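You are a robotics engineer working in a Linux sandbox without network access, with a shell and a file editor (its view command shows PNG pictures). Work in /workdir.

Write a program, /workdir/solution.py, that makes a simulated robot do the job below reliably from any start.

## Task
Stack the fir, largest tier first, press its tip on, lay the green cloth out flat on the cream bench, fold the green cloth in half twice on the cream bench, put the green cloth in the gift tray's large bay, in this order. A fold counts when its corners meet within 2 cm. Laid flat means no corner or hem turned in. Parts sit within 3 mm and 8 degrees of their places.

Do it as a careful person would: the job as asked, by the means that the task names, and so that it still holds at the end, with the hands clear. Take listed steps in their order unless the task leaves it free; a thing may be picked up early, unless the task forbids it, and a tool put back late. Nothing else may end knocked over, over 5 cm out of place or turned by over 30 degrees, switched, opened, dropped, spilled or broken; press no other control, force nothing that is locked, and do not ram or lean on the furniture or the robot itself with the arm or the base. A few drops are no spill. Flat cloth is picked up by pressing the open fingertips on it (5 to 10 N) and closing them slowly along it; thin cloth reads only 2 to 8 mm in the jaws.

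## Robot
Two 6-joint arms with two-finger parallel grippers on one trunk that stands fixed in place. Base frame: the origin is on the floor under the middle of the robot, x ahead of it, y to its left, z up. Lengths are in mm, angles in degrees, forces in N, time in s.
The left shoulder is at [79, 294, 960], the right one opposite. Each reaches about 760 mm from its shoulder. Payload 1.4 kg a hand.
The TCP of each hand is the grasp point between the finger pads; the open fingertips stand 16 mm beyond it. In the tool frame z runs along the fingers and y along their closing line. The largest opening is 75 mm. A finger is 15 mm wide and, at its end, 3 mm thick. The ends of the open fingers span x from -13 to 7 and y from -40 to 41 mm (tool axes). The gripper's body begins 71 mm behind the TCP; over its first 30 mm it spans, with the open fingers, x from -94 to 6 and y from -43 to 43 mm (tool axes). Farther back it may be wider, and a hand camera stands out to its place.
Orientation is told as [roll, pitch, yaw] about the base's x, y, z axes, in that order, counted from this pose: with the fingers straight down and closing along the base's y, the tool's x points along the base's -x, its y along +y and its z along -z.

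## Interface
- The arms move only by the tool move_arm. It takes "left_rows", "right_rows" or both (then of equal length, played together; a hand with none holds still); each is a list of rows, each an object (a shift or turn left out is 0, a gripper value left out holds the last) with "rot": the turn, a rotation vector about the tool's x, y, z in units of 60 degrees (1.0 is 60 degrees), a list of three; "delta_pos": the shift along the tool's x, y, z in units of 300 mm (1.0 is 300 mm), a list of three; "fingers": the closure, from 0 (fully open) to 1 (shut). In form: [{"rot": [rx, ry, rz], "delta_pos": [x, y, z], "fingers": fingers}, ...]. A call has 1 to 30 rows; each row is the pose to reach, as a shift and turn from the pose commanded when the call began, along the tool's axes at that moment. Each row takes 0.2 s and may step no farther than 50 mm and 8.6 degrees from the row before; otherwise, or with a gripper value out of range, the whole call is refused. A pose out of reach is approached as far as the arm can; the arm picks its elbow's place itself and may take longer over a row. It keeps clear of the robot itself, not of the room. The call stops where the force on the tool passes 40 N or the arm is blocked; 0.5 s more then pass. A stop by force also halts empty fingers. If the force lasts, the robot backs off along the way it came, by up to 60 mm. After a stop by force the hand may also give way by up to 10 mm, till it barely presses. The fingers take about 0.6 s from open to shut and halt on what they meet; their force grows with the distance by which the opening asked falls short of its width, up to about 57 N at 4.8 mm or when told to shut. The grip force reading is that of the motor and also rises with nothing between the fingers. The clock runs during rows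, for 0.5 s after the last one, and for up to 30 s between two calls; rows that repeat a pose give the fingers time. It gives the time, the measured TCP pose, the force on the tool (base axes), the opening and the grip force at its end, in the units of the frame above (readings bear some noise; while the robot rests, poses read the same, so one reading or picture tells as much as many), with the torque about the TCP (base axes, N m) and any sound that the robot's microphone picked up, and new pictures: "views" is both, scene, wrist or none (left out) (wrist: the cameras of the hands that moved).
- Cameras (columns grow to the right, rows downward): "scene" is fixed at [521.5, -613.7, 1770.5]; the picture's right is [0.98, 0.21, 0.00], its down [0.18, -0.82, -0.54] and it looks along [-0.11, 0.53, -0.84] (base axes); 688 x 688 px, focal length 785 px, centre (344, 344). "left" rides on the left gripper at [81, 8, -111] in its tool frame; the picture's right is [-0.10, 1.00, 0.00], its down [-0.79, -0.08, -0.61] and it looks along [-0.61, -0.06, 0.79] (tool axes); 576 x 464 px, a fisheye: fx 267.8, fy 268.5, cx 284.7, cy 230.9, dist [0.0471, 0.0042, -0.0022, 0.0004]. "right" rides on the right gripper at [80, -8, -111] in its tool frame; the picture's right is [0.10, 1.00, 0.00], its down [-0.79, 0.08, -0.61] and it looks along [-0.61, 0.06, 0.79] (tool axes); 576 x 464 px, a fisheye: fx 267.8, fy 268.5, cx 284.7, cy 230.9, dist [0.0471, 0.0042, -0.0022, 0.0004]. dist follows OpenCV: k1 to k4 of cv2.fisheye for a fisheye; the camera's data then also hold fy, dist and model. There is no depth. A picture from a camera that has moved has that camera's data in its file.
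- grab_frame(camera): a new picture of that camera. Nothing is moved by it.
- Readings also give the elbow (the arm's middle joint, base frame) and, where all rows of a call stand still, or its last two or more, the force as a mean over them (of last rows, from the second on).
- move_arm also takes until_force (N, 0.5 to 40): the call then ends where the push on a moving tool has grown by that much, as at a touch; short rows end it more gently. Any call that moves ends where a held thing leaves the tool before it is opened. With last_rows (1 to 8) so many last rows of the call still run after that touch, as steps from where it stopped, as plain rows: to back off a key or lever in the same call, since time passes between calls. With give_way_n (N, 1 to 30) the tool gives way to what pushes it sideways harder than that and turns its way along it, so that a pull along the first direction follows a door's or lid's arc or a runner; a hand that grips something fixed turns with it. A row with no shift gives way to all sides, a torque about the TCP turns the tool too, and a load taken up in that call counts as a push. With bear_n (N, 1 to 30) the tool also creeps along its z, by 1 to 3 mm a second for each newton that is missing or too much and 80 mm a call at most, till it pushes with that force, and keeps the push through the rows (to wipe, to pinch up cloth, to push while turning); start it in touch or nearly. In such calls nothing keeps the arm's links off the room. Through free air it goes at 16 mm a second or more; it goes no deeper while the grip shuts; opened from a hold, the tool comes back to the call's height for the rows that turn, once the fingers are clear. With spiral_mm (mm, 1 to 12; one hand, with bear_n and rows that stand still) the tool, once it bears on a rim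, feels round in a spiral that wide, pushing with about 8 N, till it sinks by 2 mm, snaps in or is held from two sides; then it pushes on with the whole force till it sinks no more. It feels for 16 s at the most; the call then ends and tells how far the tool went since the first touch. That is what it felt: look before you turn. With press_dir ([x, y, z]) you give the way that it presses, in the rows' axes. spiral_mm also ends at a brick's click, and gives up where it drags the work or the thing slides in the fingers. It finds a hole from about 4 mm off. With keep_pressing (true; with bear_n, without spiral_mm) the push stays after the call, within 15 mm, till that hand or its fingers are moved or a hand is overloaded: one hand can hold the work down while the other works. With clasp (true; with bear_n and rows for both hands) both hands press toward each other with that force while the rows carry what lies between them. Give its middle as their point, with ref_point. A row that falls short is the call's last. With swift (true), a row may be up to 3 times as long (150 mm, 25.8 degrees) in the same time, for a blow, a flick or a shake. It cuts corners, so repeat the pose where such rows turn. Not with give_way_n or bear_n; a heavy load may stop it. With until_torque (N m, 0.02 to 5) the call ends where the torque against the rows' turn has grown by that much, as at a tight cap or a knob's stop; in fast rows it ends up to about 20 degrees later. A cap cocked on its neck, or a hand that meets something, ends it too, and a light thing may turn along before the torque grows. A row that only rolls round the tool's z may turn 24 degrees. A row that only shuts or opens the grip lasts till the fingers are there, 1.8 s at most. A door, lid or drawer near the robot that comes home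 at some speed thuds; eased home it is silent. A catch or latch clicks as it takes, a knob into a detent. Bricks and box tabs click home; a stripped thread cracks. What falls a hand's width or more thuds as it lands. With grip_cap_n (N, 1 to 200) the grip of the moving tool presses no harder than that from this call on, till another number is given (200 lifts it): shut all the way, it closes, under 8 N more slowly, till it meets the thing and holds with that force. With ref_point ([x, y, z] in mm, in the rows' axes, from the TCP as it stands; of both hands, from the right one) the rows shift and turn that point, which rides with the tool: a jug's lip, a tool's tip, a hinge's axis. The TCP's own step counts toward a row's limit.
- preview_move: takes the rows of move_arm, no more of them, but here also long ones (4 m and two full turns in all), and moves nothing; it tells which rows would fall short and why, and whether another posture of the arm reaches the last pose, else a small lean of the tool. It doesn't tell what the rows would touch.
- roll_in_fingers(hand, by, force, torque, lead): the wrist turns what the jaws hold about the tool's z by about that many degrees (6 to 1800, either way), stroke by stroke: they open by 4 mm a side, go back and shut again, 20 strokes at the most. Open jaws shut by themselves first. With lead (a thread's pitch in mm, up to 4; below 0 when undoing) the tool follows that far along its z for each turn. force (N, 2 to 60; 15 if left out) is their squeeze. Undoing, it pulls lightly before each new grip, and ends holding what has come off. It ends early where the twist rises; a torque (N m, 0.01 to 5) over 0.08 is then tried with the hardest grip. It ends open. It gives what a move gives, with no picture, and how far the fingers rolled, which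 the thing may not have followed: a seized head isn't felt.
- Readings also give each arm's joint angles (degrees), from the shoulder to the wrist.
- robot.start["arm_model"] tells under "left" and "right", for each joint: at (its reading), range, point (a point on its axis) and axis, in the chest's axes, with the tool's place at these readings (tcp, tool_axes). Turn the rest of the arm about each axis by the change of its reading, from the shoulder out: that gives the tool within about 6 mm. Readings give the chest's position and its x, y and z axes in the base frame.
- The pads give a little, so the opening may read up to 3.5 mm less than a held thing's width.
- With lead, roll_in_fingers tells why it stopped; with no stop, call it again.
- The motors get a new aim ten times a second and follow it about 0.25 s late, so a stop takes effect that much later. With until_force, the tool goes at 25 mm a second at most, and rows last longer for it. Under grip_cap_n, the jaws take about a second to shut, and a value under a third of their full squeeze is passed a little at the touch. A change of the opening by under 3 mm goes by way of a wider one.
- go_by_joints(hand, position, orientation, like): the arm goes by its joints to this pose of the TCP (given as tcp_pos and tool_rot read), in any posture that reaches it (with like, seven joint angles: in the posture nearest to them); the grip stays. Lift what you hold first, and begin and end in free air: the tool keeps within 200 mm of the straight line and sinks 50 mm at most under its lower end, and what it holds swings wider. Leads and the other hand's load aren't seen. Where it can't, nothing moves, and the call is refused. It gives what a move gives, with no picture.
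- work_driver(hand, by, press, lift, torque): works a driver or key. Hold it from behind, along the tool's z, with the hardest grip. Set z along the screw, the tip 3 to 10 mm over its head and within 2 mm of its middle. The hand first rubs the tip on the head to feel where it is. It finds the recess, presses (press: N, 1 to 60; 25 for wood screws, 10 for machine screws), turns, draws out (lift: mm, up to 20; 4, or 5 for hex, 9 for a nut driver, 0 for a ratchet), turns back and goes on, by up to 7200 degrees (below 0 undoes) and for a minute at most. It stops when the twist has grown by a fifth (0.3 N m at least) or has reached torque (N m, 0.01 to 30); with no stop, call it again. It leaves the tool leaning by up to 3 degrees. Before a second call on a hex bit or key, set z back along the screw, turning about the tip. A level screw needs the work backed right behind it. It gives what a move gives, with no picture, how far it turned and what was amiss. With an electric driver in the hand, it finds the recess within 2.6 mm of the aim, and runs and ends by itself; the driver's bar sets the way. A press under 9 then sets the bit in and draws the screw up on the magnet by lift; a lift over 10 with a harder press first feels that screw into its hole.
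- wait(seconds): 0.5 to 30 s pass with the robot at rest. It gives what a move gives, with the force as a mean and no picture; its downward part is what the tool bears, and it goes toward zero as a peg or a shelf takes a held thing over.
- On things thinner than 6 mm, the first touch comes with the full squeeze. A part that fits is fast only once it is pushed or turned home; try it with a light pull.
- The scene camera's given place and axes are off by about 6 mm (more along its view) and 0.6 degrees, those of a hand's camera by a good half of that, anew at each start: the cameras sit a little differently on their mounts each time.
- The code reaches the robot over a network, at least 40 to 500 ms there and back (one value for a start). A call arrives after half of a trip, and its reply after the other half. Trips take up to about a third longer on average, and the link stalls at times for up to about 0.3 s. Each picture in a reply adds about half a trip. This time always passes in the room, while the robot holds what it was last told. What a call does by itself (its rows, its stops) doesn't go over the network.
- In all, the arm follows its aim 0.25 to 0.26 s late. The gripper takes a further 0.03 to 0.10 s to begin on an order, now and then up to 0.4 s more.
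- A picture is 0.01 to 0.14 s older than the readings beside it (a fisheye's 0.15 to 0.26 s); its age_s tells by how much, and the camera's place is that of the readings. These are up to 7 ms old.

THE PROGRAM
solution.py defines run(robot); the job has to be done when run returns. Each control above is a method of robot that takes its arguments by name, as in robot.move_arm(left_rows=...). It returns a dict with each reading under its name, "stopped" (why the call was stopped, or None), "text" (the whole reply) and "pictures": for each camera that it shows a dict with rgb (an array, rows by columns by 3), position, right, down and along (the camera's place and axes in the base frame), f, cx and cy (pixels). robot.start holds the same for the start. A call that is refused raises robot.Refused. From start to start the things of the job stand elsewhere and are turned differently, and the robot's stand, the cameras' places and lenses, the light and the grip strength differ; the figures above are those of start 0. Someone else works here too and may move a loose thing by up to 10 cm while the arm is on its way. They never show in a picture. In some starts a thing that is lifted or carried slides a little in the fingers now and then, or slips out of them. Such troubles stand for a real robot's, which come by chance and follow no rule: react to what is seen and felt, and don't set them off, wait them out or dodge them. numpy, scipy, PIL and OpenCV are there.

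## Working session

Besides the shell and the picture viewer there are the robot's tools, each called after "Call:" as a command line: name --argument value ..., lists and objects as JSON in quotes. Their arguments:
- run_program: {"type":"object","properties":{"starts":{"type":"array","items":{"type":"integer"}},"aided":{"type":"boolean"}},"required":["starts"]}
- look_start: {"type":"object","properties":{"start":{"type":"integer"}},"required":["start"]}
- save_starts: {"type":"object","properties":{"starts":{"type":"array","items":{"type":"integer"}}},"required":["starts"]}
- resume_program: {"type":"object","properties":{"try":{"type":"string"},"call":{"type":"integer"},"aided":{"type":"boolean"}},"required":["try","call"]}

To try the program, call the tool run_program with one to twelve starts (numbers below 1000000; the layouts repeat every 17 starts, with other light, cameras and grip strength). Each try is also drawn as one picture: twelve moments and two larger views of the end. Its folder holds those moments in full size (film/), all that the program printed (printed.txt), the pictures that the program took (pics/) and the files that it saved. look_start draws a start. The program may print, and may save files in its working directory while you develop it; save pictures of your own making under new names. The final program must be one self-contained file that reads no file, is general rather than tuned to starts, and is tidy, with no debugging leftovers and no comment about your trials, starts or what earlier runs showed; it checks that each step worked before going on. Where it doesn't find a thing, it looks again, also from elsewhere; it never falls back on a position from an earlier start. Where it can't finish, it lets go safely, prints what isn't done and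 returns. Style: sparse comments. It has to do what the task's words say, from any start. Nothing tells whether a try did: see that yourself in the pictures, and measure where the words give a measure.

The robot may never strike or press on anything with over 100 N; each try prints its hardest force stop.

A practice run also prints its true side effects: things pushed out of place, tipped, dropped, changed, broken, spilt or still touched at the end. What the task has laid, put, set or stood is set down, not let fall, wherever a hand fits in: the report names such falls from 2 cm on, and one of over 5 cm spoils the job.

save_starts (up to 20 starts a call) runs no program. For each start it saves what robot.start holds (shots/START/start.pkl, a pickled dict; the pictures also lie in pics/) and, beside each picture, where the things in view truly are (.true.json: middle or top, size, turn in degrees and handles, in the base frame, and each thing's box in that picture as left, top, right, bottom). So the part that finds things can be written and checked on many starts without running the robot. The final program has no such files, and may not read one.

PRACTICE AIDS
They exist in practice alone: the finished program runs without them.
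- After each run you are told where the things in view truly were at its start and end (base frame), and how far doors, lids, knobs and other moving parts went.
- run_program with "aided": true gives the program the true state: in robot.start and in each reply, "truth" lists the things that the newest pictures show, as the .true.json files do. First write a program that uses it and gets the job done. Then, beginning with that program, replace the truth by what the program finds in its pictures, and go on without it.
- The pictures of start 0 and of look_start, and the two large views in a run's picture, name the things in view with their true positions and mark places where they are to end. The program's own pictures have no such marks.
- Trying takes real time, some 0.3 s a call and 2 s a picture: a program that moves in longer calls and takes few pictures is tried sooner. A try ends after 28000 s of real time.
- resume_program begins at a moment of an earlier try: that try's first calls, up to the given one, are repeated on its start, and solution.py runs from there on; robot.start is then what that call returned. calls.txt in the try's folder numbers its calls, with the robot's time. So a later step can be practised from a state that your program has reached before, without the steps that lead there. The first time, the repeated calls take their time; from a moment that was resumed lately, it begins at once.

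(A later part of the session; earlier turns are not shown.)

View /workdir/dev/m0.jpg

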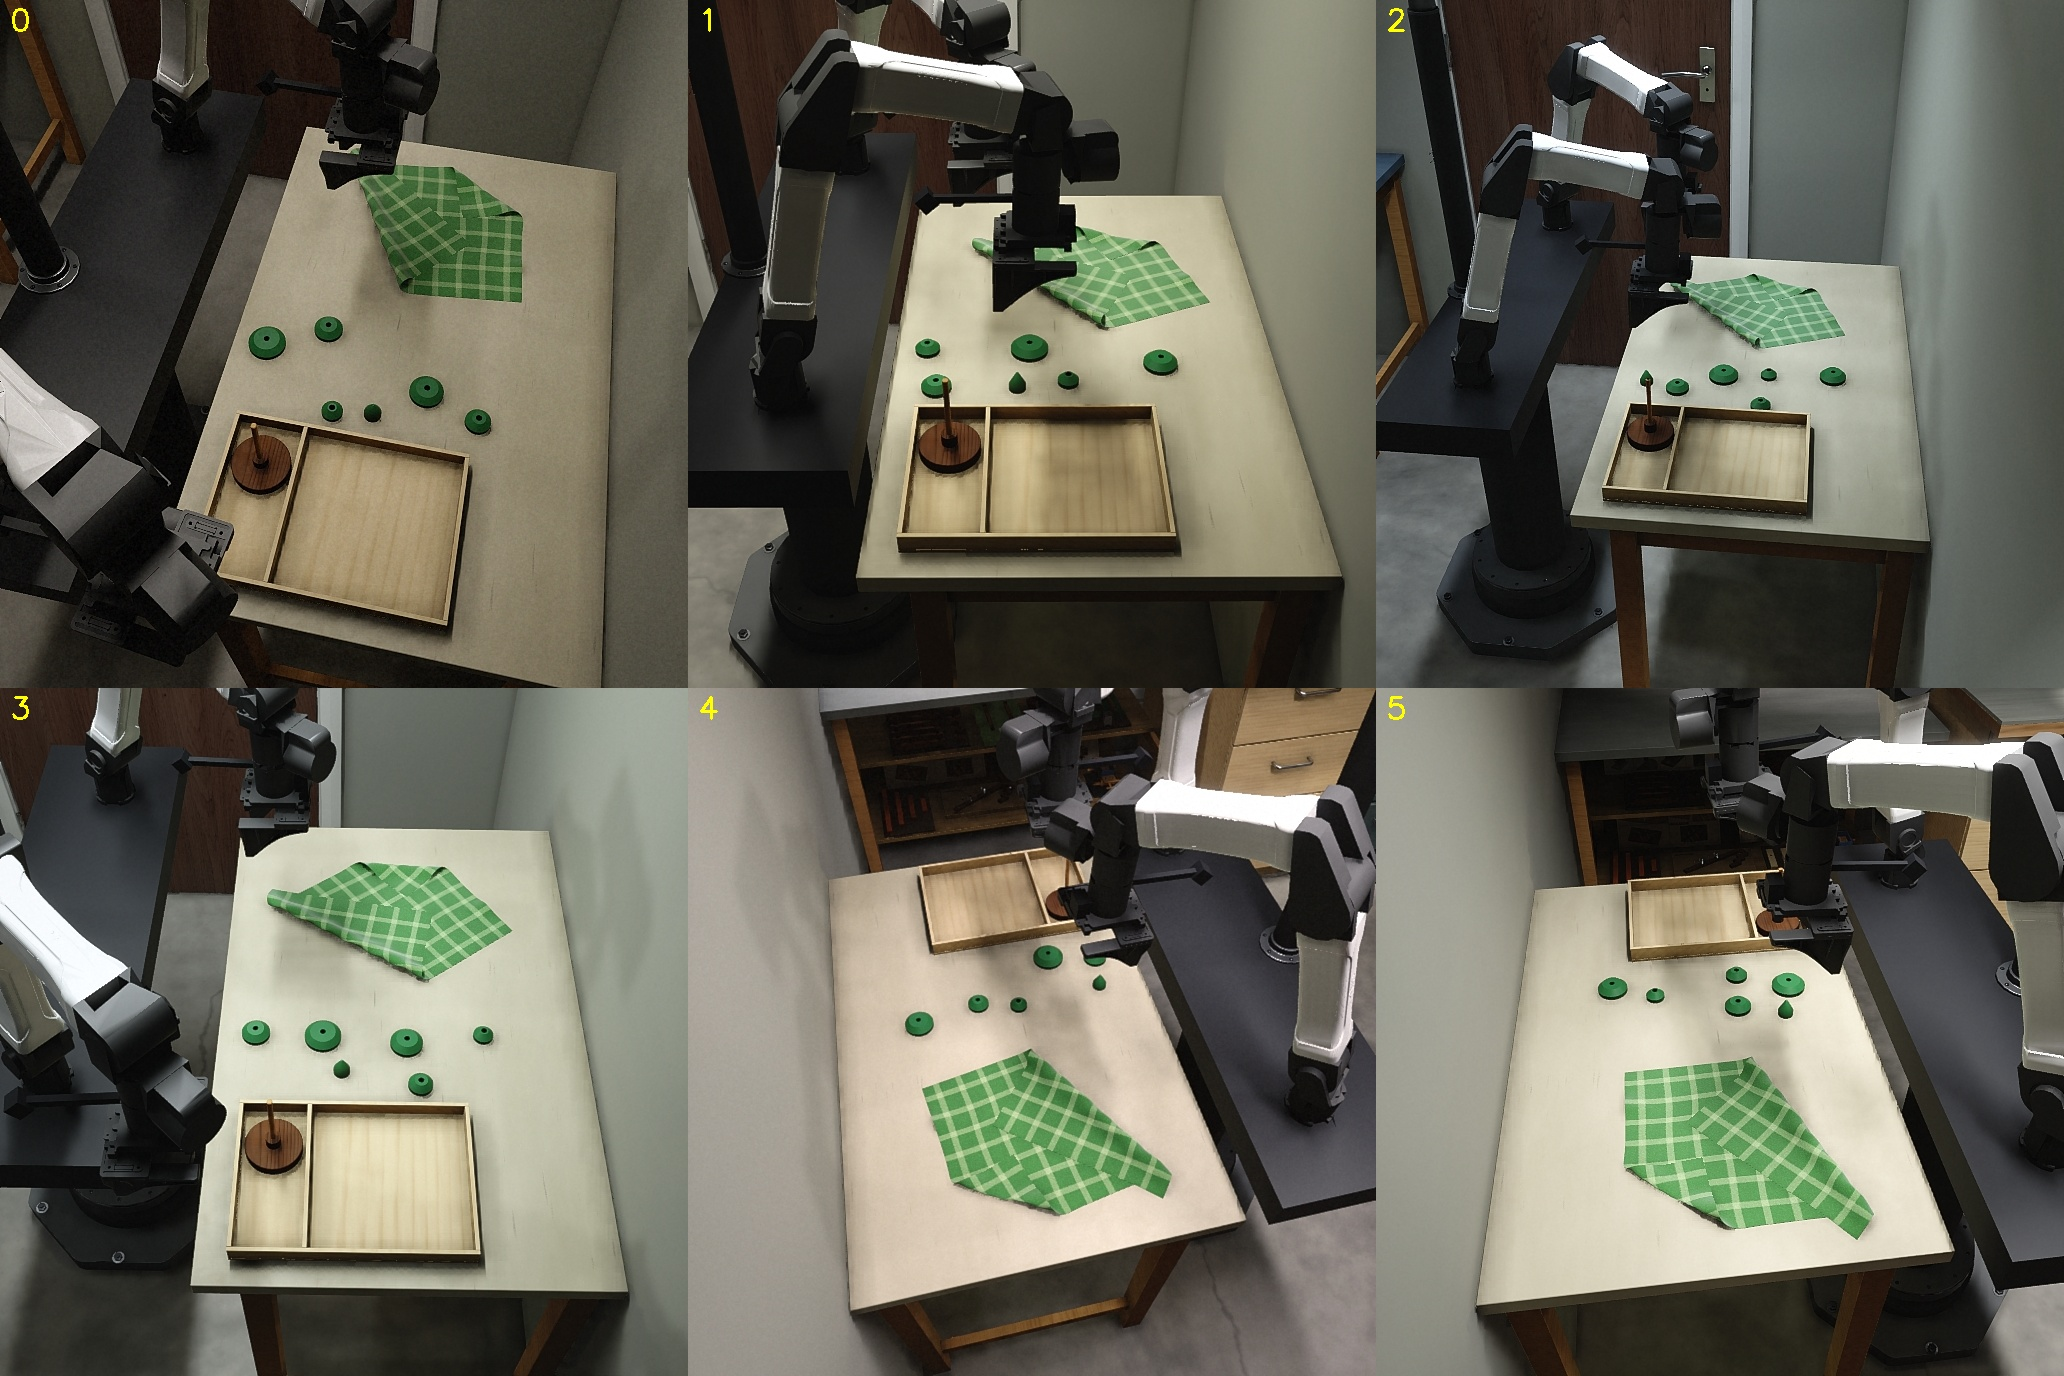

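View /workdir/dev/m1.jpg

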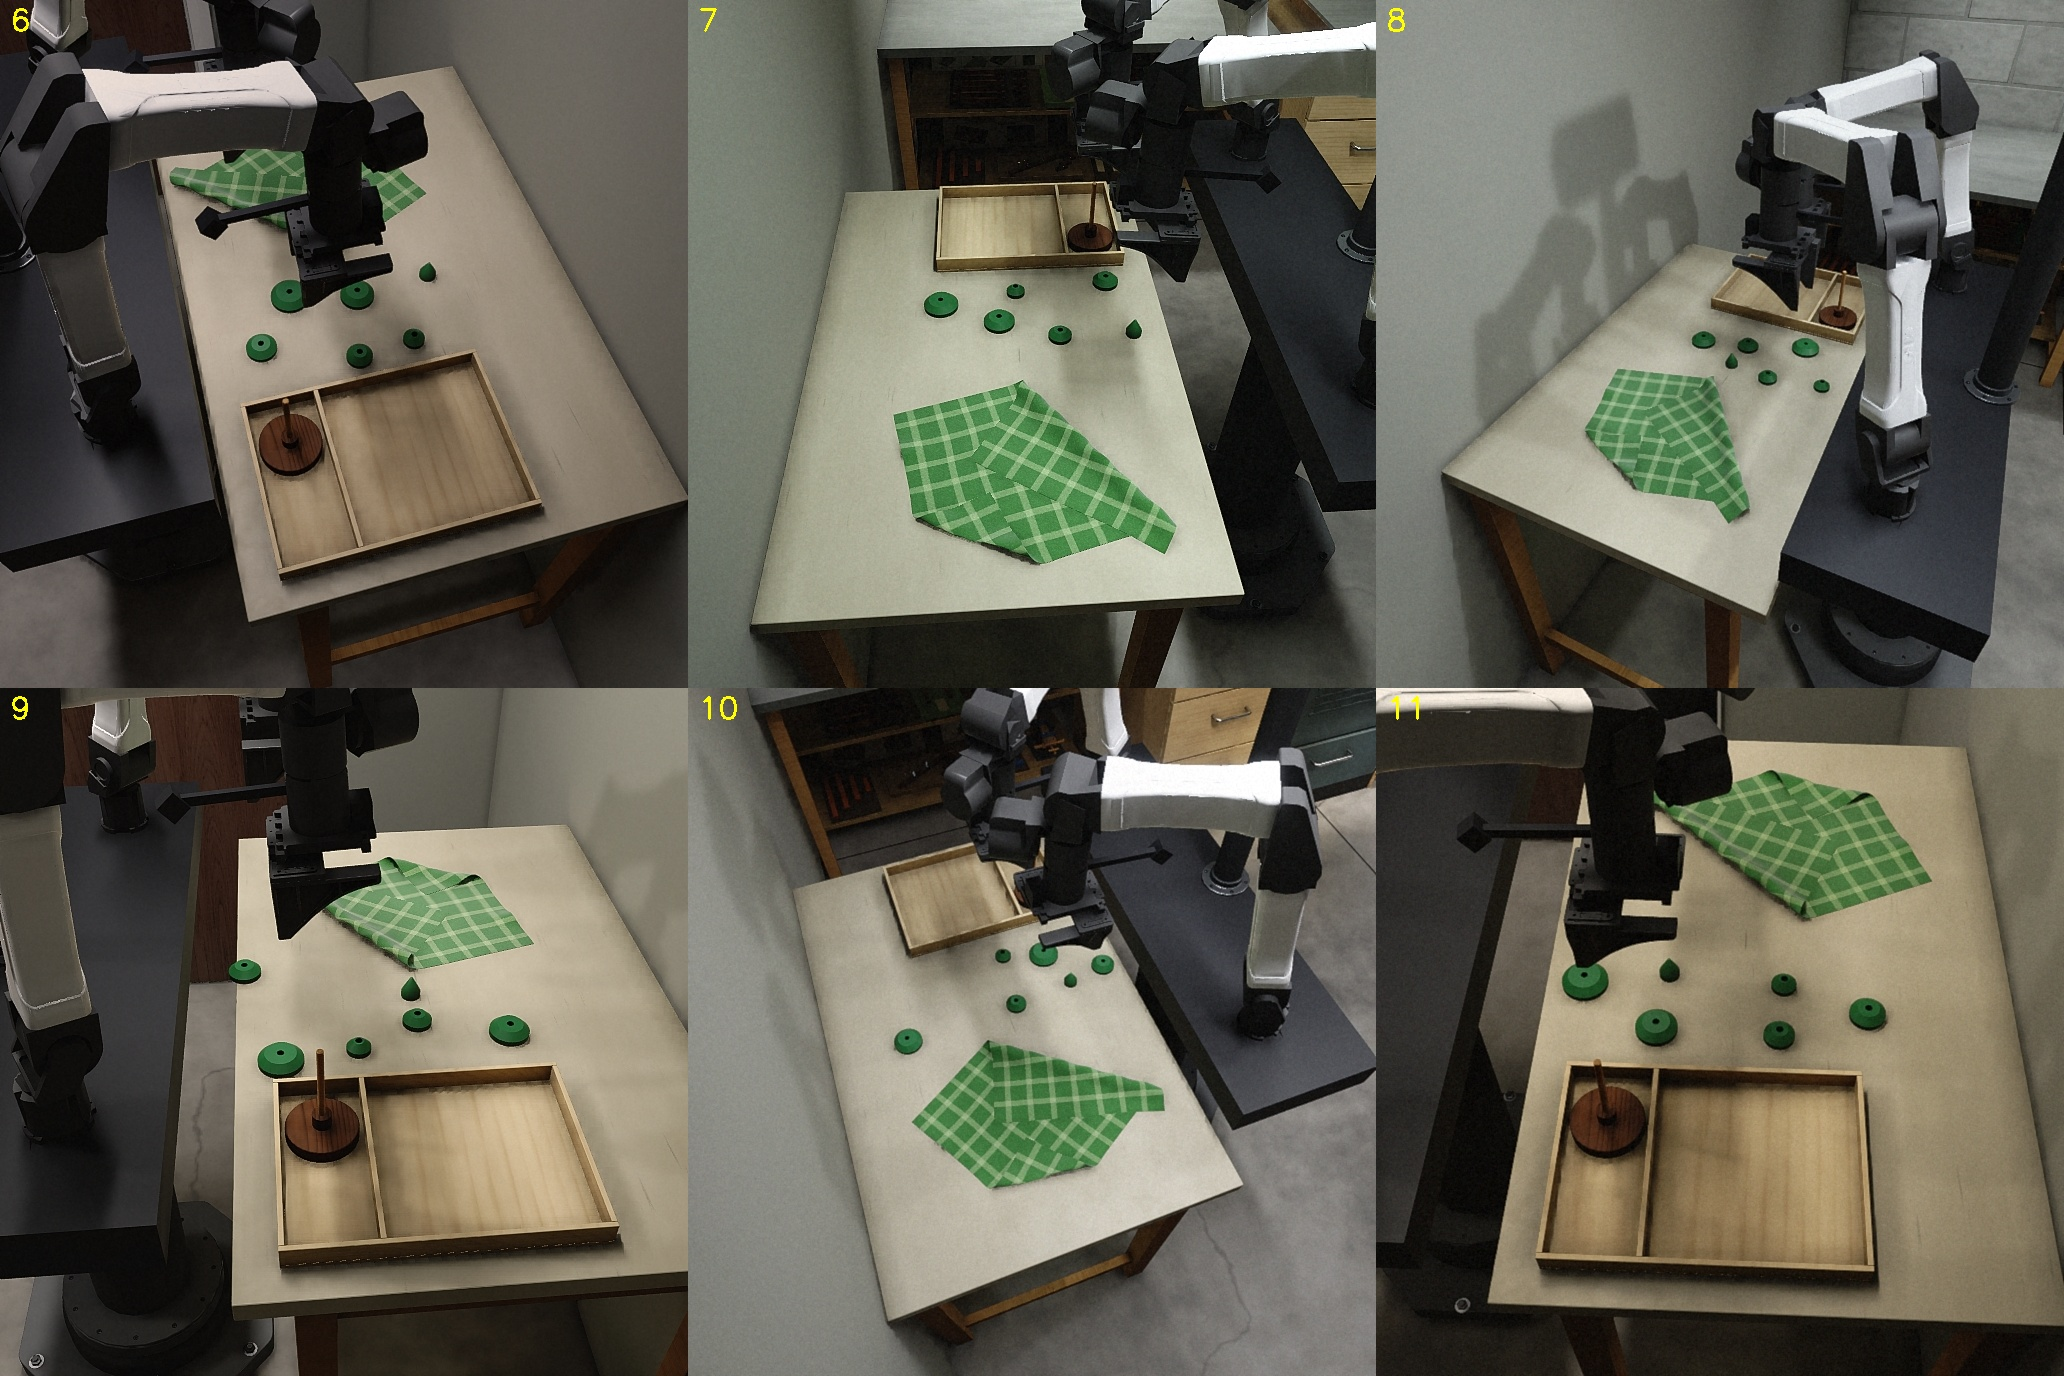

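View /workdir/dev/m2.jpg

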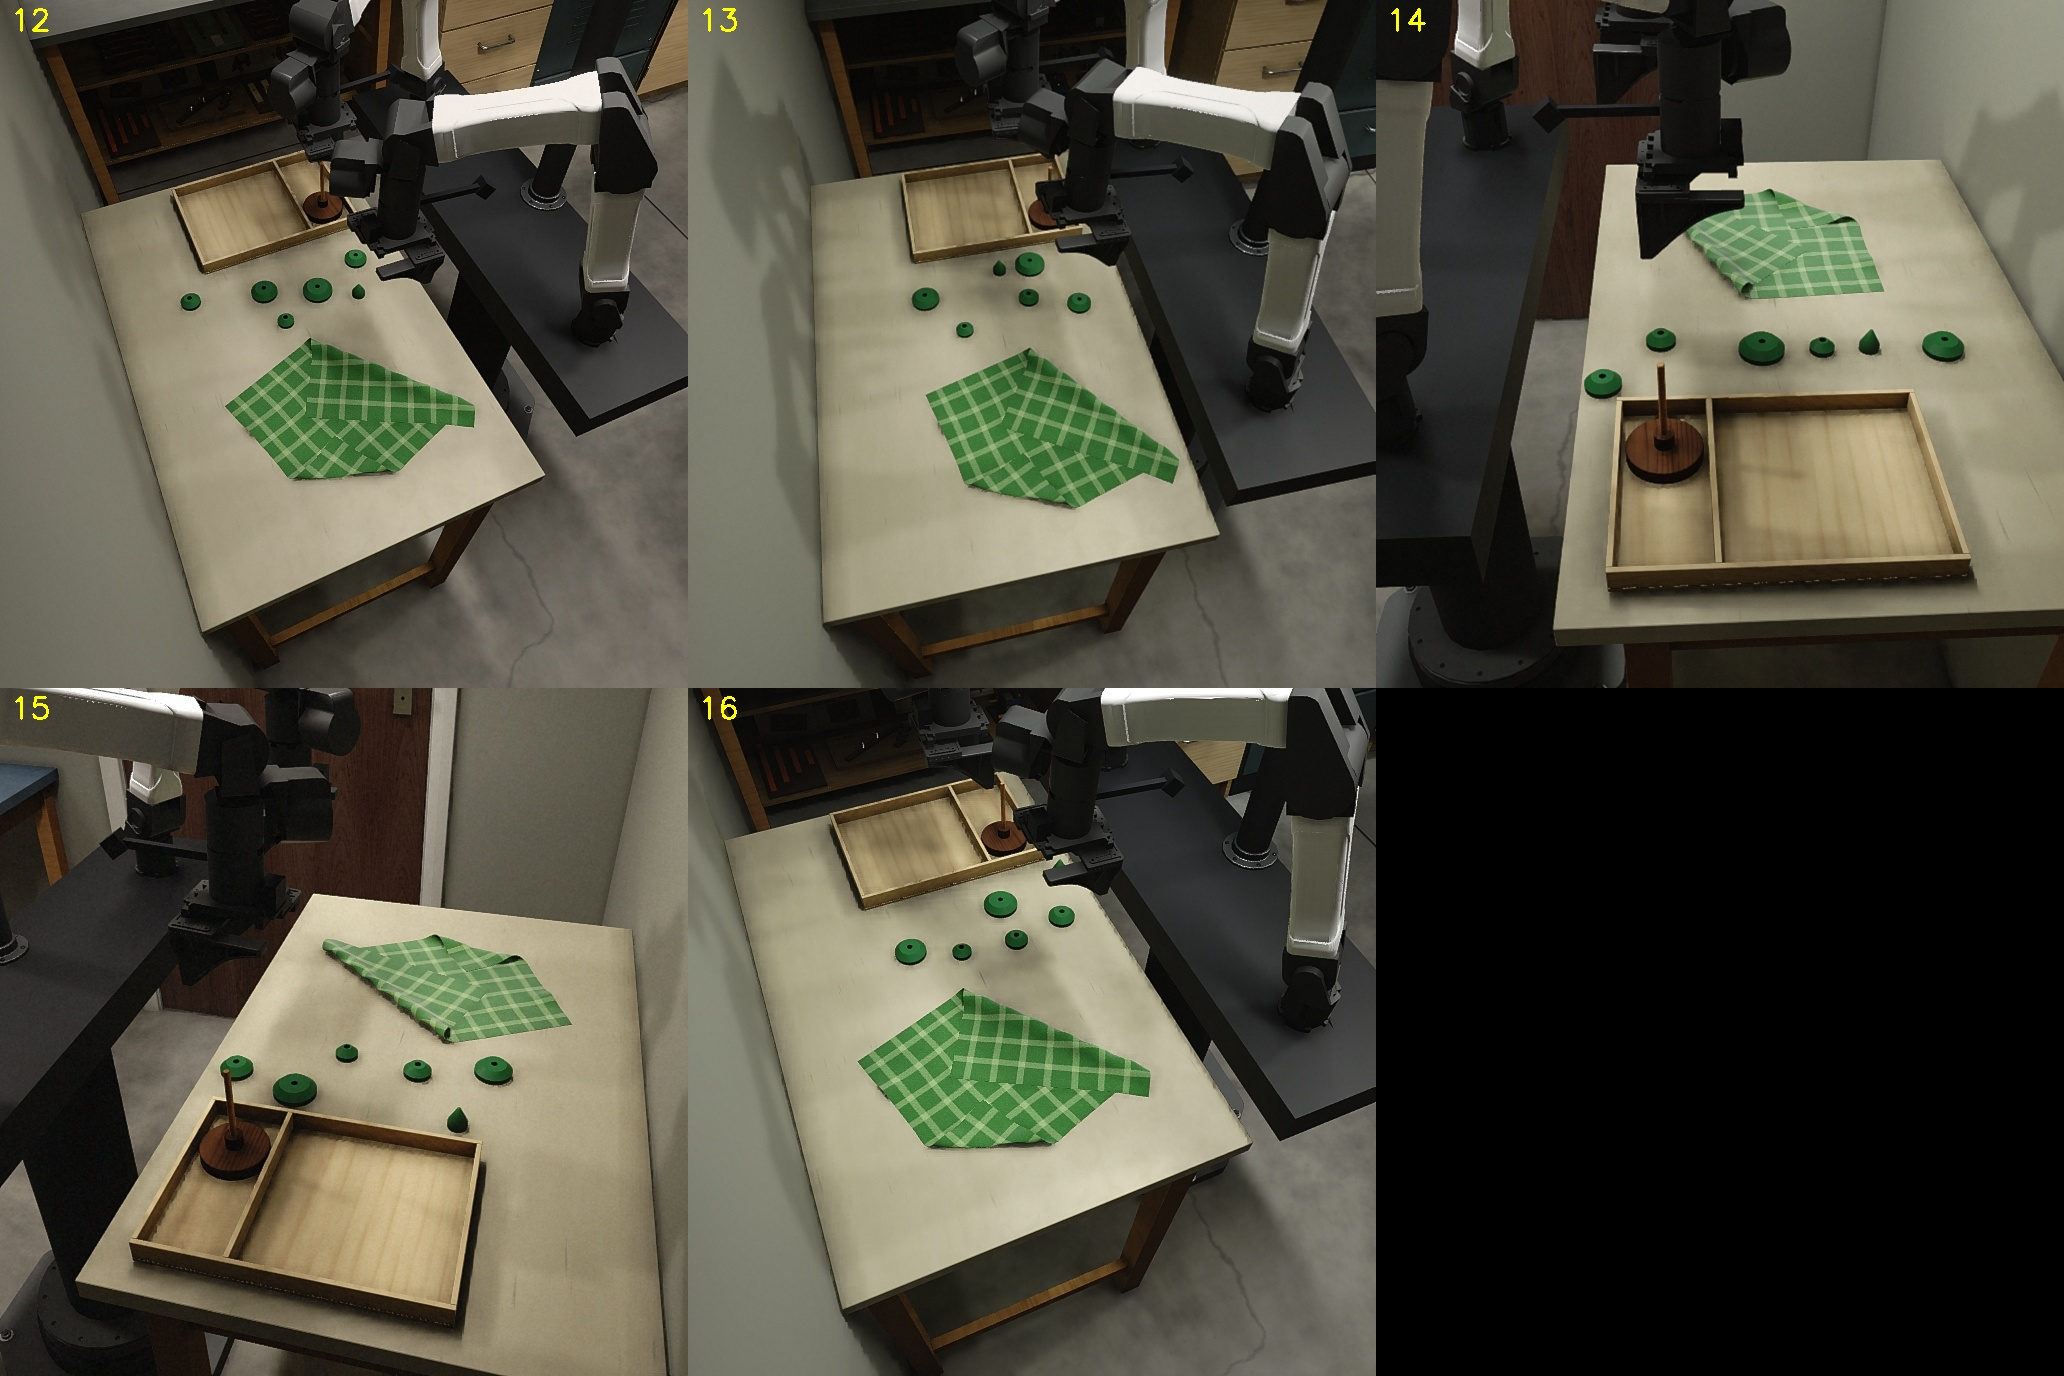

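```bash
cd /workdir; cat > dev/common.py <<'EOF'
import pickle, json, cv2, numpy as np
def load(s):
    d=pickle.load(open(f'/workdir/shots/{s}/start.pkl','rb'))
    t={o['name']:o for o in json.load(open(f'/workdir/shots/{s}/pics/000_scene.true.json'))['things']}
    return d,t
def proj(c,P):
    P=np.asarray(P,float)-np.asarray(c['position'])
    x,y,z=P@np.asarray(c['right']),P@np.asarray(c['down']),P@np.asarray(c['along'])
    if c.get('model')=='fisheye':
        r=np.hypot(x,y)+1e-12; th=np.arctan2(r,z); k=c['dist']
        td=th*(1+k[0]*th**2+k[1]*th**4+k[2]*th**6+k[3]*th**8)
        return np.stack([c['cx']+c['f']*td*x/r,c['cy']+c['fy']*td*y/r],-1)
    return np.stack([c['cx']+c['f']*x/z,c['cy']+c['f']*y/z],-1)
def top(c,x0,x1,y0,y1,z=740,res=1.0):
    xs=np.arange(x1,x0,-res); ys=np.arange(y1,y0,-res)
    X,Y=np.meshgrid(xs,ys,indexing='ij')
    uv=proj(c,np.stack([X,Y,np.full_like(X,z)],-1)).astype(np.float32)
    return cv2.remap(c['rgb'],uv[...,0],uv[...,1],cv2.INTER_CUBIC)
EOF
cd dev; python3 -c "
from common import *
d,t=load(7)
c=t['green cloth']['centre']
im=top(d['pictures']['scene'],c[0]-230,c[0]+230,c[1]-230,c[1]+230,res=0.6)[...,::-1].copy()
for i,p in enumerate(t['green cloth']['own_corners']):
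    q=(int((c[1]+230-p[1])/0.6),int((c[0]+230-p[0])/0.6)); cv2.circle(im,q,3,(0,0,255),-1); cv2.putText(im,'ABCD'[i],q,0,0.7,(0,0,255),2)
d,t=load(14)
z=cv2.resize(d['pictures']['scene']['rgb'][310:500,190:530,::-1],None,fx=3,fy=3,interpolation=cv2.INTER_CUBIC)
z=cv2.copyMakeBorder(z,0,im.shape[0]-z.shape[0],0,0,0)
cv2.imwrite('a.jpg',np.hstack([im,z]))
for s in range(17):
    d,t=load(s); o=np.array(t['green cloth']['own_corners'])[:,:2]
    u=o[0]-o[2]; L=np.linalg.norm(u); u/=L; R=np.array([u,[-u[1],u[0]]])
    print(s,round(np.degrees(np.arctan2(u[1],u[0]))),np.round((o-o[2])@R.T).tolist(),o[2],t['cream bench']['top'])
"
```

```text
0 137 [[429.0, 0.0], [141.0, -9.0], [0.0, 0.0], [193.0, -37.0]] [652. 175.] [507.0, 55.0, 740.0]
1 153 [[431.0, -0.0], [142.0, -10.0], [0.0, 0.0], [195.0, -39.0]] [672.  55.] [457.0, -45.0, 740.0]
2 152 [[429.0, -0.0], [141.0, -9.0], [0.0, 0.0], [195.0, -38.0]] [717.  88.] [557.0, -45.0, 740.0]
3 168 [[429.0, 0.0], [141.0, -8.0], [0.0, 0.0], [192.0, -36.0]] [753.  97.] [557.0, -95.0, 740.0]
4 141 [[429.0, -0.0], [140.0, -8.0], [0.0, 0.0], [193.0, -37.0]] [609.  76.] [457.0, -45.0, 740.0]
5 131 [[429.0, 0.0], [141.0, -8.0], [0.0, 0.0], [200.0, -38.0]] [568.   4.] [457.0, -95.0, 740.0]
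6 157 [[429.0, 0.0], [140.0, -9.0], [0.0, 0.0], [194.0, -37.0]] [591.  53.] [457.0, -95.0, 740.0]
7 145 [[429.0, 0.0], [140.0, -9.0], [0.0, 0.0], [194.0, -38.0]] [705. 203.] [557.0, 55.0, 740.0]
8 146 [[430.0, -0.0], [141.0, -8.0], [0.0, 0.0], [195.0, -37.0]] [626. 105.] [457.0, 5.0, 740.0]
9 145 [[429.0, -0.0], [141.0, -9.0], [0.0, 0.0], [194.0, -37.0]] [648. 104.] [507.0, 5.0, 740.0]
10 162 [[429.0, -0.0], [140.0, -9.0], [0.0, 0.0], [193.0, -36.0]] [638. 217.] [457.0, 55.0, 740.0]
11 155 [[430.0, 0.0], [141.0, -9.0], [0.0, 0.0], [195.0, -37.0]] [717. 161.] [507.0, 5.0, 740.0]
12 151 [[430.0, 0.0], [141.0, -8.0], [0.0, 0.0], [195.0, -37.0]] [656. 125.] [507.0, 5.0, 740.0]
13 146 [[429.0, 0.0], [140.0, -8.0], [0.0, 0.0], [194.0, -37.0]] [566. 125.] [457.0, 5.0, 740.0]
14 134 [[429.0, 0.0], [140.0, -8.0], [0.0, 0.0], [195.0, -38.0]] [617.  61.] [507.0, 5.0, 740.0]
15 158 [[429.0, -0.0], [140.0, -9.0], [0.0, 0.0], [195.0, -37.0]] [750. 185.] [557.0, 55.0, 740.0]
16 150 [[430.0, -0.0], [141.0, -9.0], [0.0, 0.0], [195.0, -38.0]] [640.  70.] [457.0, -45.0, 740.0]
```

View /workdir/dev/a.jpg

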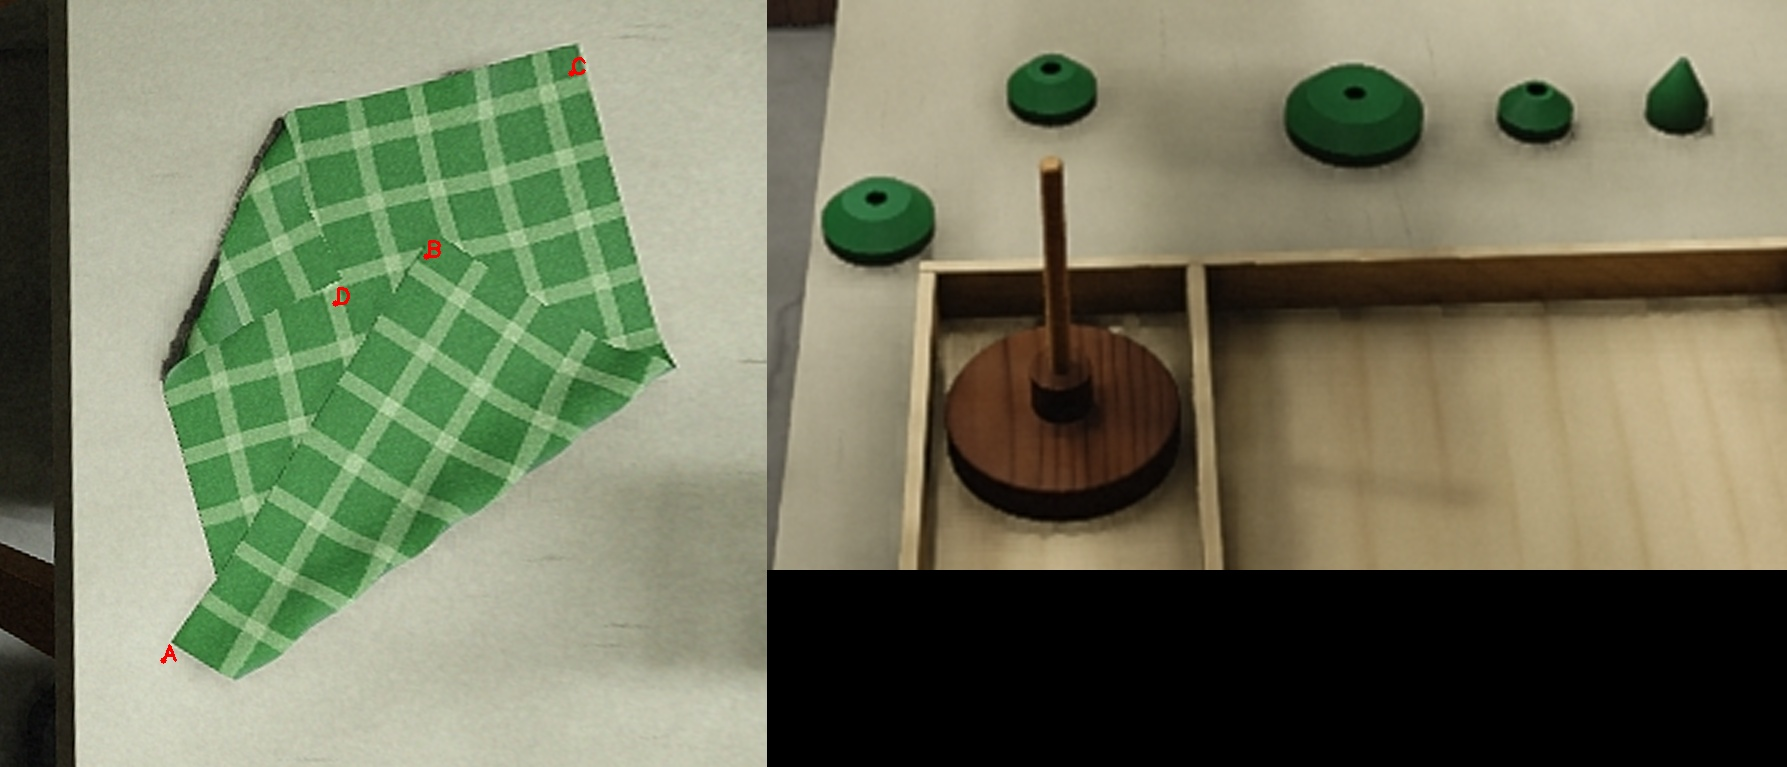

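```bash
cd /workdir; cat > dev/base0.py <<'EOF'
import pickle
import numpy as np
import cv2
from scipy.spatial.transform import Rotation as Rot

DOWN = np.diag([-1.0, 1.0, -1.0])

def rv(v):
    return Rot.from_rotvec(v).as_matrix()

def logm(R):
    return Rot.from_matrix(R).as_rotvec()

def attitude(yaw, lean=0.0, roll=0.0):
    """lean > 0: fingers point away from the camera's side (outward)."""
    return Rot.from_euler('xyz', [roll, -lean, yaw], degrees=True).as_matrix() @ DOWN

class Arm:
    def __init__(self, side, start):
        self.side = side
        self.read(start)
        self.cp, self.cR = self.p.copy(), self.R.copy()
    def read(self, r):
        s = self.side
        self.p = np.array(r[s + '_tcp_pos'], float)
        self.R = Rot.from_euler('xyz', r[s + '_tool_rot'], degrees=True).as_matrix() @ DOWN
        self.q = np.array(r[s + '_joint angles'], float)
        self.f = np.array(r[s + '_wrist_force'], float)
        self.w = r[s + '_grip_width']

class Bot:
    def __init__(self, robot):
        self.robot = robot
        self.arms = {s: Arm(s, robot.start) for s in ('left', 'right')}
        self.log = [('start', {}, robot.start, {})]
    def note(self, tag, kw, r, sides):
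        for a in self.arms.values():
            if a.side + '_tcp_pos' in r: a.read(r)
        self.log.append((tag, kw, r, {s: (a.cp.copy(), a.cR.copy()) for s, a in self.arms.items()}))
        for s in sides:
            a = self.arms[s]
            print(tag, s, 't', r['time_s'], 'p', a.p, 'err', np.round(a.p - a.cp, 1), np.round(np.degrees(logm(a.R @ a.cR.T)), 1), 'F', a.f, 'w', a.w, r[s+'_gripper_force'], r['stopped'] or '')
    def move(self, tag, goals, step=35.0, turn=7.0, hold=0, **kw):
        n = 1
        for s, (p, R, g) in goals.items():
            a = self.arms[s]
            n = max(n, int(np.ceil(np.linalg.norm(np.array(p) - a.cp) / step)), int(np.ceil(np.degrees(np.linalg.norm(logm(a.cR.T @ R))) / turn)))
        rows = {}
        for s, (p, R, g) in goals.items():
            a = self.arms[s]
            d = a.cR.T @ (np.array(p) - a.cp) / 300; w = np.degrees(logm(a.cR.T @ R)) / 60
            rows[s + '_rows'] = [dict(rot=(w * min(1, k / n)).tolist(), delta_pos=(d * min(1, k / n)).tolist(), **({} if g is None else {'fingers': g})) for k in range(1, n + 1 + hold)]
            a.cp, a.cR = np.array(p, float), R
        r = self.robot.move_arm(**rows, **kw)
        self.note(tag, kw, r, goals)
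        return r
    def save(self):
        pickle.dump(self.log, open('log.pkl', 'wb'))
EOF
cat dev/base0.py > solution.py; cat >> solution.py <<'EOF'

def run(robot):
    b = Bot(robot)
    R, L = b.arms['right'], b.arms['left']
    try:
        r = b.move('still', {'right': (R.cp, R.cR, 0)}, hold=2, views='wrist')
        print(r['text']); print(r.keys())
        b.move('lpark', {'left': ([330, 420, 1000], attitude(0), 0)}, views='both')
        for p, yaw, lean in [([380,-200,960],0,0), ([400,-150,900],0,-20), ([420,-100,850],0,-35), ([420,-100,850],40,-20), ([420,-100,850],80,-20),([420,-100,850],-30,-20),([500,-50,850],20,10),([380,-200,960],0,0),([317,-190,920],0,-20),([317,-190,920],0,-36),([317,-190,920],60,-36),([420,-100,920],0,-20),([420,-100,850],0,-35)]:
            b.move('look', {'right': (p, attitude(yaw, lean), 0)}, hold=1, views='wrist')
        b.move('shut', {'right': ([440,-10,800], attitude(30,0), 1)}, hold=4, views='both')
        b.move('open', {'right': ([440,-10,785], attitude(30,0), 0)}, hold=4, views='wrist')
        for z in range(780, 735, -4):
            b.move('down', {'right': ([440,-10,z], attitude(30,0), 0)}, hold=2)
        b.move('down', {'right': (R.cp, R.cR, 0)}, hold=2, views='both')
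        b.move('up', {'right': ([440,-10,790], attitude(30,0), 0)}, hold=2)
        r = b.move('touch', {'right': ([440,-10,730], attitude(30,0), 0)}, step=4, until_force=4, views='wrist')
        print(r['text'])
        b.move('still', {'right': (R.cp, R.cR, 0)}, hold=2)
        r = b.move('bear', {'right': (R.cp, R.cR, 0)}, hold=8, bear_n=6)
        print(r['text'])
        b.move('still', {'right': (R.cp, R.cR, 0)}, hold=2)
        b.move('up', {'right': (R.cp + [0,0,50], R.cR, 0)}, hold=2)
        print(robot.preview_move(right_rows=[dict(delta_pos=[-0.3,0,0]),dict(delta_pos=[-0.6,0,0])]))
    finally:
        b.save()
EOF
```

```text
(no output)
```

Call:
run_program --starts '[0]' --aided true

```text
start 0: the program ran to its end; ended at 60 s after 37 calls; force stops 0; side effects: none; picture: runs/002_start0/film.png
truly, at the start (base frame, mm): largest fir tier middle [271.0, 13.0, 748.0], turned 148.0 degrees; large fir tier middle [526.0, -23.0, 748.0], turned -95.0 degrees; middle fir tier middle [359.0, 57.0, 748.0], turned -61.0 degrees; small fir tier middle [607.0, -57.0, 748.0], turned -74.0 degrees; smallest fir tier middle [395.0, -84.0, 748.0], turned -167.0 degrees; fir tip middle [454.0, -74.0, 755.0], turned 111.0 degrees; green cloth middle [484.0, 314.0, 742.0], its own corners [[339.0, 469.0, 741.0], [555.0, 278.0, 742.0], [652.0, 175.0, 741.0], [537.0, 334.0, 741.0]], 65% lying open; cream bench top [507.0, 55.0, 740.0], turned -90.0 degrees; gift tray's large bay top [482.0, -240.0, 745.0], turned -90.0 degrees; fir tree foot middle [317.0, -190.0, 809.0], turned -90.0 degrees; gift tray middle [432.0, -240.0, 755.0], turned -90.0 degrees
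truly, at the end (base frame, mm): largest fir tier middle [271.0, 13.0, 748.0], turned 148.0 degrees; large fir tier middle [526.0, -23.0, 748.0], turned -95.0 degrees; middle fir tier middle [359.0, 57.0, 748.0], turned -61.0 degrees; small fir tier middle [607.0, -57.0, 748.0], turned -74.0 degrees; smallest fir tier middle [395.0, -84.0, 748.0], turned -167.0 degrees; fir tip middle [454.0, -74.0, 755.0], turned 111.0 degrees; green cloth middle [484.0, 314.0, 742.0], its own corners [[339.0, 469.0, 741.0], [555.0, 278.0, 742.0], [652.0, 175.0, 741.0], [537.0, 334.0, 741.0]], 65% lying open; cream bench top [507.0, 55.0, 740.0], turned -90.0 degrees; gift tray's large bay top [482.0, -240.0, 745.0], turned -90.0 degrees; fir tree foot middle [317.0, -190.0, 809.0], turned -90.0 degrees; gift tray middle [432.0, -240.0, 755.0], turned -90.0 degrees
0, 0.0, 0.0], [0.0, 1.0, 0.0], [0.0, 0.0, 1.0]]
still right t 58.2 p [442.4 -72.7 836.9] err [  2.4 -62.7 106.9] [  0.2 -20.   -0.4] F [-0.3 -0.3  0.2] w 74.8 0.1 
up right t 59.6 p [426.3 -74.2 881.4] err [-13.7 -64.2 101.4] [  0.2 -19.7  -0. ] F [ 0.2 -0.1 -0.7] w 74.8 0.1 
{'stopped': None, 'text': "right hand would fall short: row 2 (row 2: the arm can't take that pose from this posture; short by 79.0 mm and 0.0 degrees; no clear posture reaches the last pose from here; it does with the tool turned by [14.0, -26.0, 5.0] degrees about the base axes)", 'right hand would fall short': "row 2 (row 2: the arm can't take that pose from this posture; short by 79.0 mm and 0.0 degrees; no clear posture reaches the last pose from here; it does with the tool turned by [14.0, -26.0, 5.0] degrees about the base axes)", 'truth': [{'name': 'largest fir tier', 'centre': [271.0, 13.0, 748.0], 'size': [58.0, 58.0, 17.0], 'yaw': 148.0, 'tilt':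 0, 'foot_top_z': [740.0, 757.0]}, {'name': 'large fir tier', 'centre': [526.0, -23.0, 748.0], 'size': [51.0, 51.0, 17.0], 'yaw': -95.0, 'tilt': 0, 'foot_top_z': [740.0, 757.0]}, {'name': 'middle fir tier', 'centre': [359.0, 57.0, 748.0], 'size': [45.0, 45.0, 17.0], 'yaw': -61.0, 'tilt': 0, 'foot_top_z': [740.0, 757.0]}, {'name': 'small fir tier', 'centre': [607.0, -57.0, 748.0], 'size': [38.0, 38.0, 17.0], 'yaw': -74.0, 'tilt': 0, 'foot_top_z': [740.0, 757.0]}, {'name': 'smallest fir tier', 'centre': [395.0, -84.0, 748.0], 'size': [32.0, 32.0, 17.0], 'yaw': -167.0, 'tilt': 0, 'foot_top_z': [740.0, 757.0]}, {'name': 'fir tip', 'centre': [454.0, -74.0, 755.0], 'size': [26.0, 26.0, 31.0], 'yaw': 111.0, 'tilt': 0, 'foot_top_z': [740.0, 771.0]}, {'name': 'green cloth', 'centre': [484.0, 314.0, 742.0], 'corners': [[454.0, 157.0, 751.0], [652.0, 175.0, 741.0], [617.0, 372.0, 741.0], [317.0, 445.0, 754.0]], 'top_z': 758.0, 'own_corners': [[339.0, 469.0, 741.0], [555.0, 278.0, 742.0], [652.0, 175.0, 741.0], [537.0, 334.0, 741.0]], 'lies_open': 0.65}, {'name': 'cream bench', 'top': [507.0, 55.0, 740.0], 'size': [890.0, 570.0], 'yaw': -90.0}, {'name': "gift tray's large bay", 'top': [482.0, -240.0, 745.0], 'size': [224.0, 224.0], 'yaw': -90.0}, {'name': 'fir tree foot', 'centre': [317.0, -190.0, 809.0], 'size': [84.0, 84.0, 128.0], 'yaw': -90.0, 'tilt': 0, 'foot_top_z': [745.0, 873.0]}, {'name': 'gift tray', 'centre': [432.0, -240.0, 755.0], 'size': [236.0, 336.0, 30.0], 'yaw': -90.0, 'tilt': 0, 'foot_top_z': [740.0, 770.0]}], 'pictures': {}}
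```

```bash
cd /workdir; ls runs/002_start0 runs/002_start0/pics | head -30; grep -v -E "^(left_|chest|\{'stopped|right_(elbow|joint|gri|ft|tool))" runs/002_start0/printed.txt | cut -c1-260; head -5 runs/002_start0/calls.txt | cut -c1-200
```

```text
runs/002_start0:
calls.txt
film
film.png
log.pkl
pics
printed.txt
solution.py

runs/002_start0/pics:
000_left.json
000_left.png
000_right.json
000_right.png
000_scene.json
000_scene.png
001_right.json
001_right.png
002_left.json
002_left.png
002_scene.json
002_scene.png
003_right.json
003_right.png
004_right.json
004_right.png
005_right.json
005_right.png
006_right.json
006_right.png
still right t 1.2 p [ 272.  -442.8 1013.2] err [ 0.1  0.1 -0.1] [0. 0. 0.] F [0.5 0.6 0. ] w 75.0 0.1 
time_s: 1.2
right_tcp_pos: [272.0, -442.8, 1013.2]
right_wrist_force: [0.5, 0.6, 0.0]
right_mean force: [0.42, -0.38, -0.08]
right joints allow a turn about the tool's z of: [160.0, -90.0]
dict_keys(['stopped', 'text', 'time_s', 'left_tcp_pos', 'left_tool_rot', 'left_wrist_force', 'left_mean force', 'left_ft_torque', 'left_grip_width', 'left_gripper_force', 'left_joint angles', 'left_elbow', 'right_tcp_pos', 'right_tool_rot', 'right_wrist_force'
lpark left t 3.3 p [ 329.9  419.8 1001.1] err [-0.1 -0.2  1.1] [0.1 0.  0.2] F [2.6 1.7 1.3] w 75.0 0.1 
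look right t 5.8 p [ 378.3 -199.1  961.4] err [-1.7  0.9  1.4] [ 0.3 -0.1  0.2] F [-2.2 -0.5 -0.9] w 75.0 0.1 
look right t 7.1 p [ 394.1 -164.3  916.7] err [ -5.9 -14.3  16.7] [ 0.1 -5.6  0.3] F [-3.8 -2.4 -1.7] w 75.0 0.0 
look right t 7.9 p [ 393.9 -162.6  914.7] err [-26.1 -62.6  64.7] [  0.1 -20.5   0.2] F [ 0.  -0.4  0.9] w 75.0 0.1 
look right t 10.1 p [ 392.4 -163.   911.3] err [-27.6 -63.   61.3] [  0.2 -20.   -0.5] F [ 2.2  1.  -0.3] w 75.0 0.1 
look right t 12.2 p [ 392.4 -163.2  910.8] err [-27.6 -63.2  60.8] [  0.1 -20.   -0.2] F [2.  1.2 0. ] w 75.0 0.1 
look right t 16.2 p [ 392.5 -163.   910.3] err [-27.5 -63.   60.3] [ -0.  -19.9   0.2] F [2.3 0.9 1.3] w 75.0 0.1 
look right t 18.8 p [ 468.9 -113.2  937.5] err [-31.1 -63.2  87.5] [  0.1 -20.   -0.1] F [3.7 1.  1. ] w 75.0 0.1 
look right t 21.1 p [ 318.8 -261.8 1000.3] err [-61.2 -61.8  40.3] [ -0.1 -20.2  -0. ] F [-0.2 -0.4 -0.8] w 75.0 0.1 
look right t 22.5 p [ 272.4 -253.5  942.1] err [-44.6 -63.5  22.1] [  0.  -20.4   0.1] F [0.2 0.1 0.7] w 75.0 0.1 
look right t 24.0 p [ 273.  -252.8  941.1] err [-44.  -62.8  21.1] [ -0.1 -20.4  -0.1] F [-1.7 -0.6 -0.5] w 75.0 0.0 
look right t 26.6 p [ 272.3 -253.2  940.6] err [-44.7 -63.2  20.6] [  0.2 -19.9  -0.4] F [ 1.3  2.  -0.5] w 75.0 0.0 
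look right t 29.2 p [ 369.5 -163.5  977.2] err [-50.5 -63.5  57.2] [ -0.1 -20.1   0.2] F [-2.6 -0.3 -1.4] w 75.0 0.0 
look right t 30.7 p [ 393.6 -162.2  910.7] err [-26.4 -62.2  60.7] [ -0.  -20.3  -0.1] F [-3.1  0.1  0.1] w 75.0 0.1 
shut right t 33.5 p [428.5 -72.4 871.7] err [-11.5 -62.4  71.7] [  0.2 -20.   -0.1] F [-0.2  0.1  0. ] w 0.0 41.2 
open right t 35.2 p [433.2 -72.  858.3] err [ -6.8 -62.   73.3] [  0.2 -20.   -0.2] F [-0.7  0.4  0.2] w 74.8 0.2 
down right t 36.5 p [434.9 -72.7 853.3] err [ -5.1 -62.7  73.3] [  0.1 -19.9  -0.3] F [-1.7 -1.1  0.5] w 74.8 0.0 
down right t 37.6 p [437.5 -72.8 849.4] err [ -2.5 -62.8  73.4] [  0.1 -20.   -0.4] F [-1.9 -0.9  0.4] w 74.8 0.2 
down right t 38.8 p [438.8 -72.6 845.6] err [ -1.2 -62.6  73.6] [  0.1 -20.1  -0.5] F [-0.9  0.2  1. ] w 74.8 0.1 
down right t 40.0 p [440.4 -73.5 841.8] err [  0.4 -63.5  73.8] [  0.1 -20.   -0.5] F [-0.7 -0.6  1.8] w 74.8 0.0 
down right t 41.2 p [441.9 -73.1 838. ] err [  1.9 -63.1  74. ] [  0.1 -20.   -0.4] F [-1.4 -0.6 -0.1] w 74.8 0.1 
down right t 42.4 p [443.9 -72.8 834.5] err [  3.9 -62.8  74.5] [  0.1 -20.1  -0.5] F [-1.1  0.4 -0.5] w 74.8 0.1 
down right t 43.6 p [443.8 -73.3 830.3] err [  3.8 -63.3  74.3] [  0.1 -20.   -0.5] F [ 0.3 -0.3  0.4] w 74.8 0.1 
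down right t 44.8 p [445.1 -73.7 826.6] err [  5.1 -63.7  74.6] [  0.  -19.9  -0.3] F [-1.5 -2.   0.7] w 74.8 0.1 
down right t 45.9 p [446.8 -73.3 823.5] err [  6.8 -63.3  75.5] [  0.1 -20.   -0.4] F [-0.1  0.4  1.2] w 74.8 0.1 
down right t 47.1 p [447.9 -73.7 819.4] err [  7.9 -63.7  75.4] [ -0.1 -20.   -0.4] F [-1.2 -0.6 -0.2] w 74.8 0.0 
down right t 48.3 p [450.1 -72.9 815.8] err [ 10.1 -62.9  75.8] [ -0.  -20.1  -0.4] F [-0.4 -0.2 -0.3] w 74.8 0.1 
down right t 49.5 p [451.2 -73.  813.1] err [ 11.2 -63.   77.1] [ -0.  -20.1  -0.4] F [-0.2  0.1  0.9] w 74.8 0.1 
down right t 50.7 p [451.2 -73.1 813.1] err [ 11.2 -63.1  77.1] [ -0.  -20.1  -0.4] F [-1.8 -0.1  1.3] w 74.8 0.1 
up right t 52.2 p [433.7 -72.5 859.2] err [ -6.3 -62.5  69.2] [  0.3 -19.9  -0.1] F [ 0.9  0.4 -1. ] w 74.8 0.1 
touch right t 53.4 p [435.3 -73.3 856.5] err [ -4.7 -63.3 126.5] [  0.3 -19.9  -0.2] F [0.9 0.5 0. ] w 74.8 0.0 stopped in row 3 (right hand): the force on the tool changed by as much as was asked; the commanded pose now lies on the row's line, as far along as
time_s: 53.4
right_tcp_pos: [435.3, -73.3, 856.5]
right_wrist_force: [0.9, 0.5, 0.0]
right joints allow a turn about the tool's z of: [110.0, -120.0]
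stopped in row 3 (right hand): the force on the tool changed by as much as was asked; the commanded pose now lies on the row's line, as far along as the tool got
still right t 54.6 p [435.1 -72.4 856.7] err [ -4.9 -62.4 126.7] [  0.3 -19.9  -0.1] F [ 0.2  0.5 -0.4] w 74.8 0.0 
bear right t 57.0 p [442.4 -72.7 836.9] err [  2.4 -62.7 106.9] [  0.2 -20.   -0.3] F [ 0.5 -0.8  0.5] w 74.8 0.2 
time_s: 57.0
right_tcp_pos: [442.4, -72.7, 836.9]
right_wrist_force: [0.5, -0.8, 0.5]
right_mean force: [-0.95, -0.3, 1.04]
right joints allow a turn about the tool's z of: [120.0, -120.0]
still right t 58.2 p [442.4 -72.7 836.9] err [  2.4 -62.7 106.9] [  0.2 -20.   -0.4] F [-0.3 -0.3  0.2] w 74.8 0.1 
up right t 59.6 p [426.3 -74.2 881.4] err [-13.7 -64.2 101.4] [  0.2 -19.7  -0. ] F [ 0.2 -0.1 -0.7] w 74.8 0.1 
1 1.2 s move_arm
2 3.3 s move_arm
3 5.8 s move_arm
4 7.1 s move_arm
5 7.9 s move_arm
```

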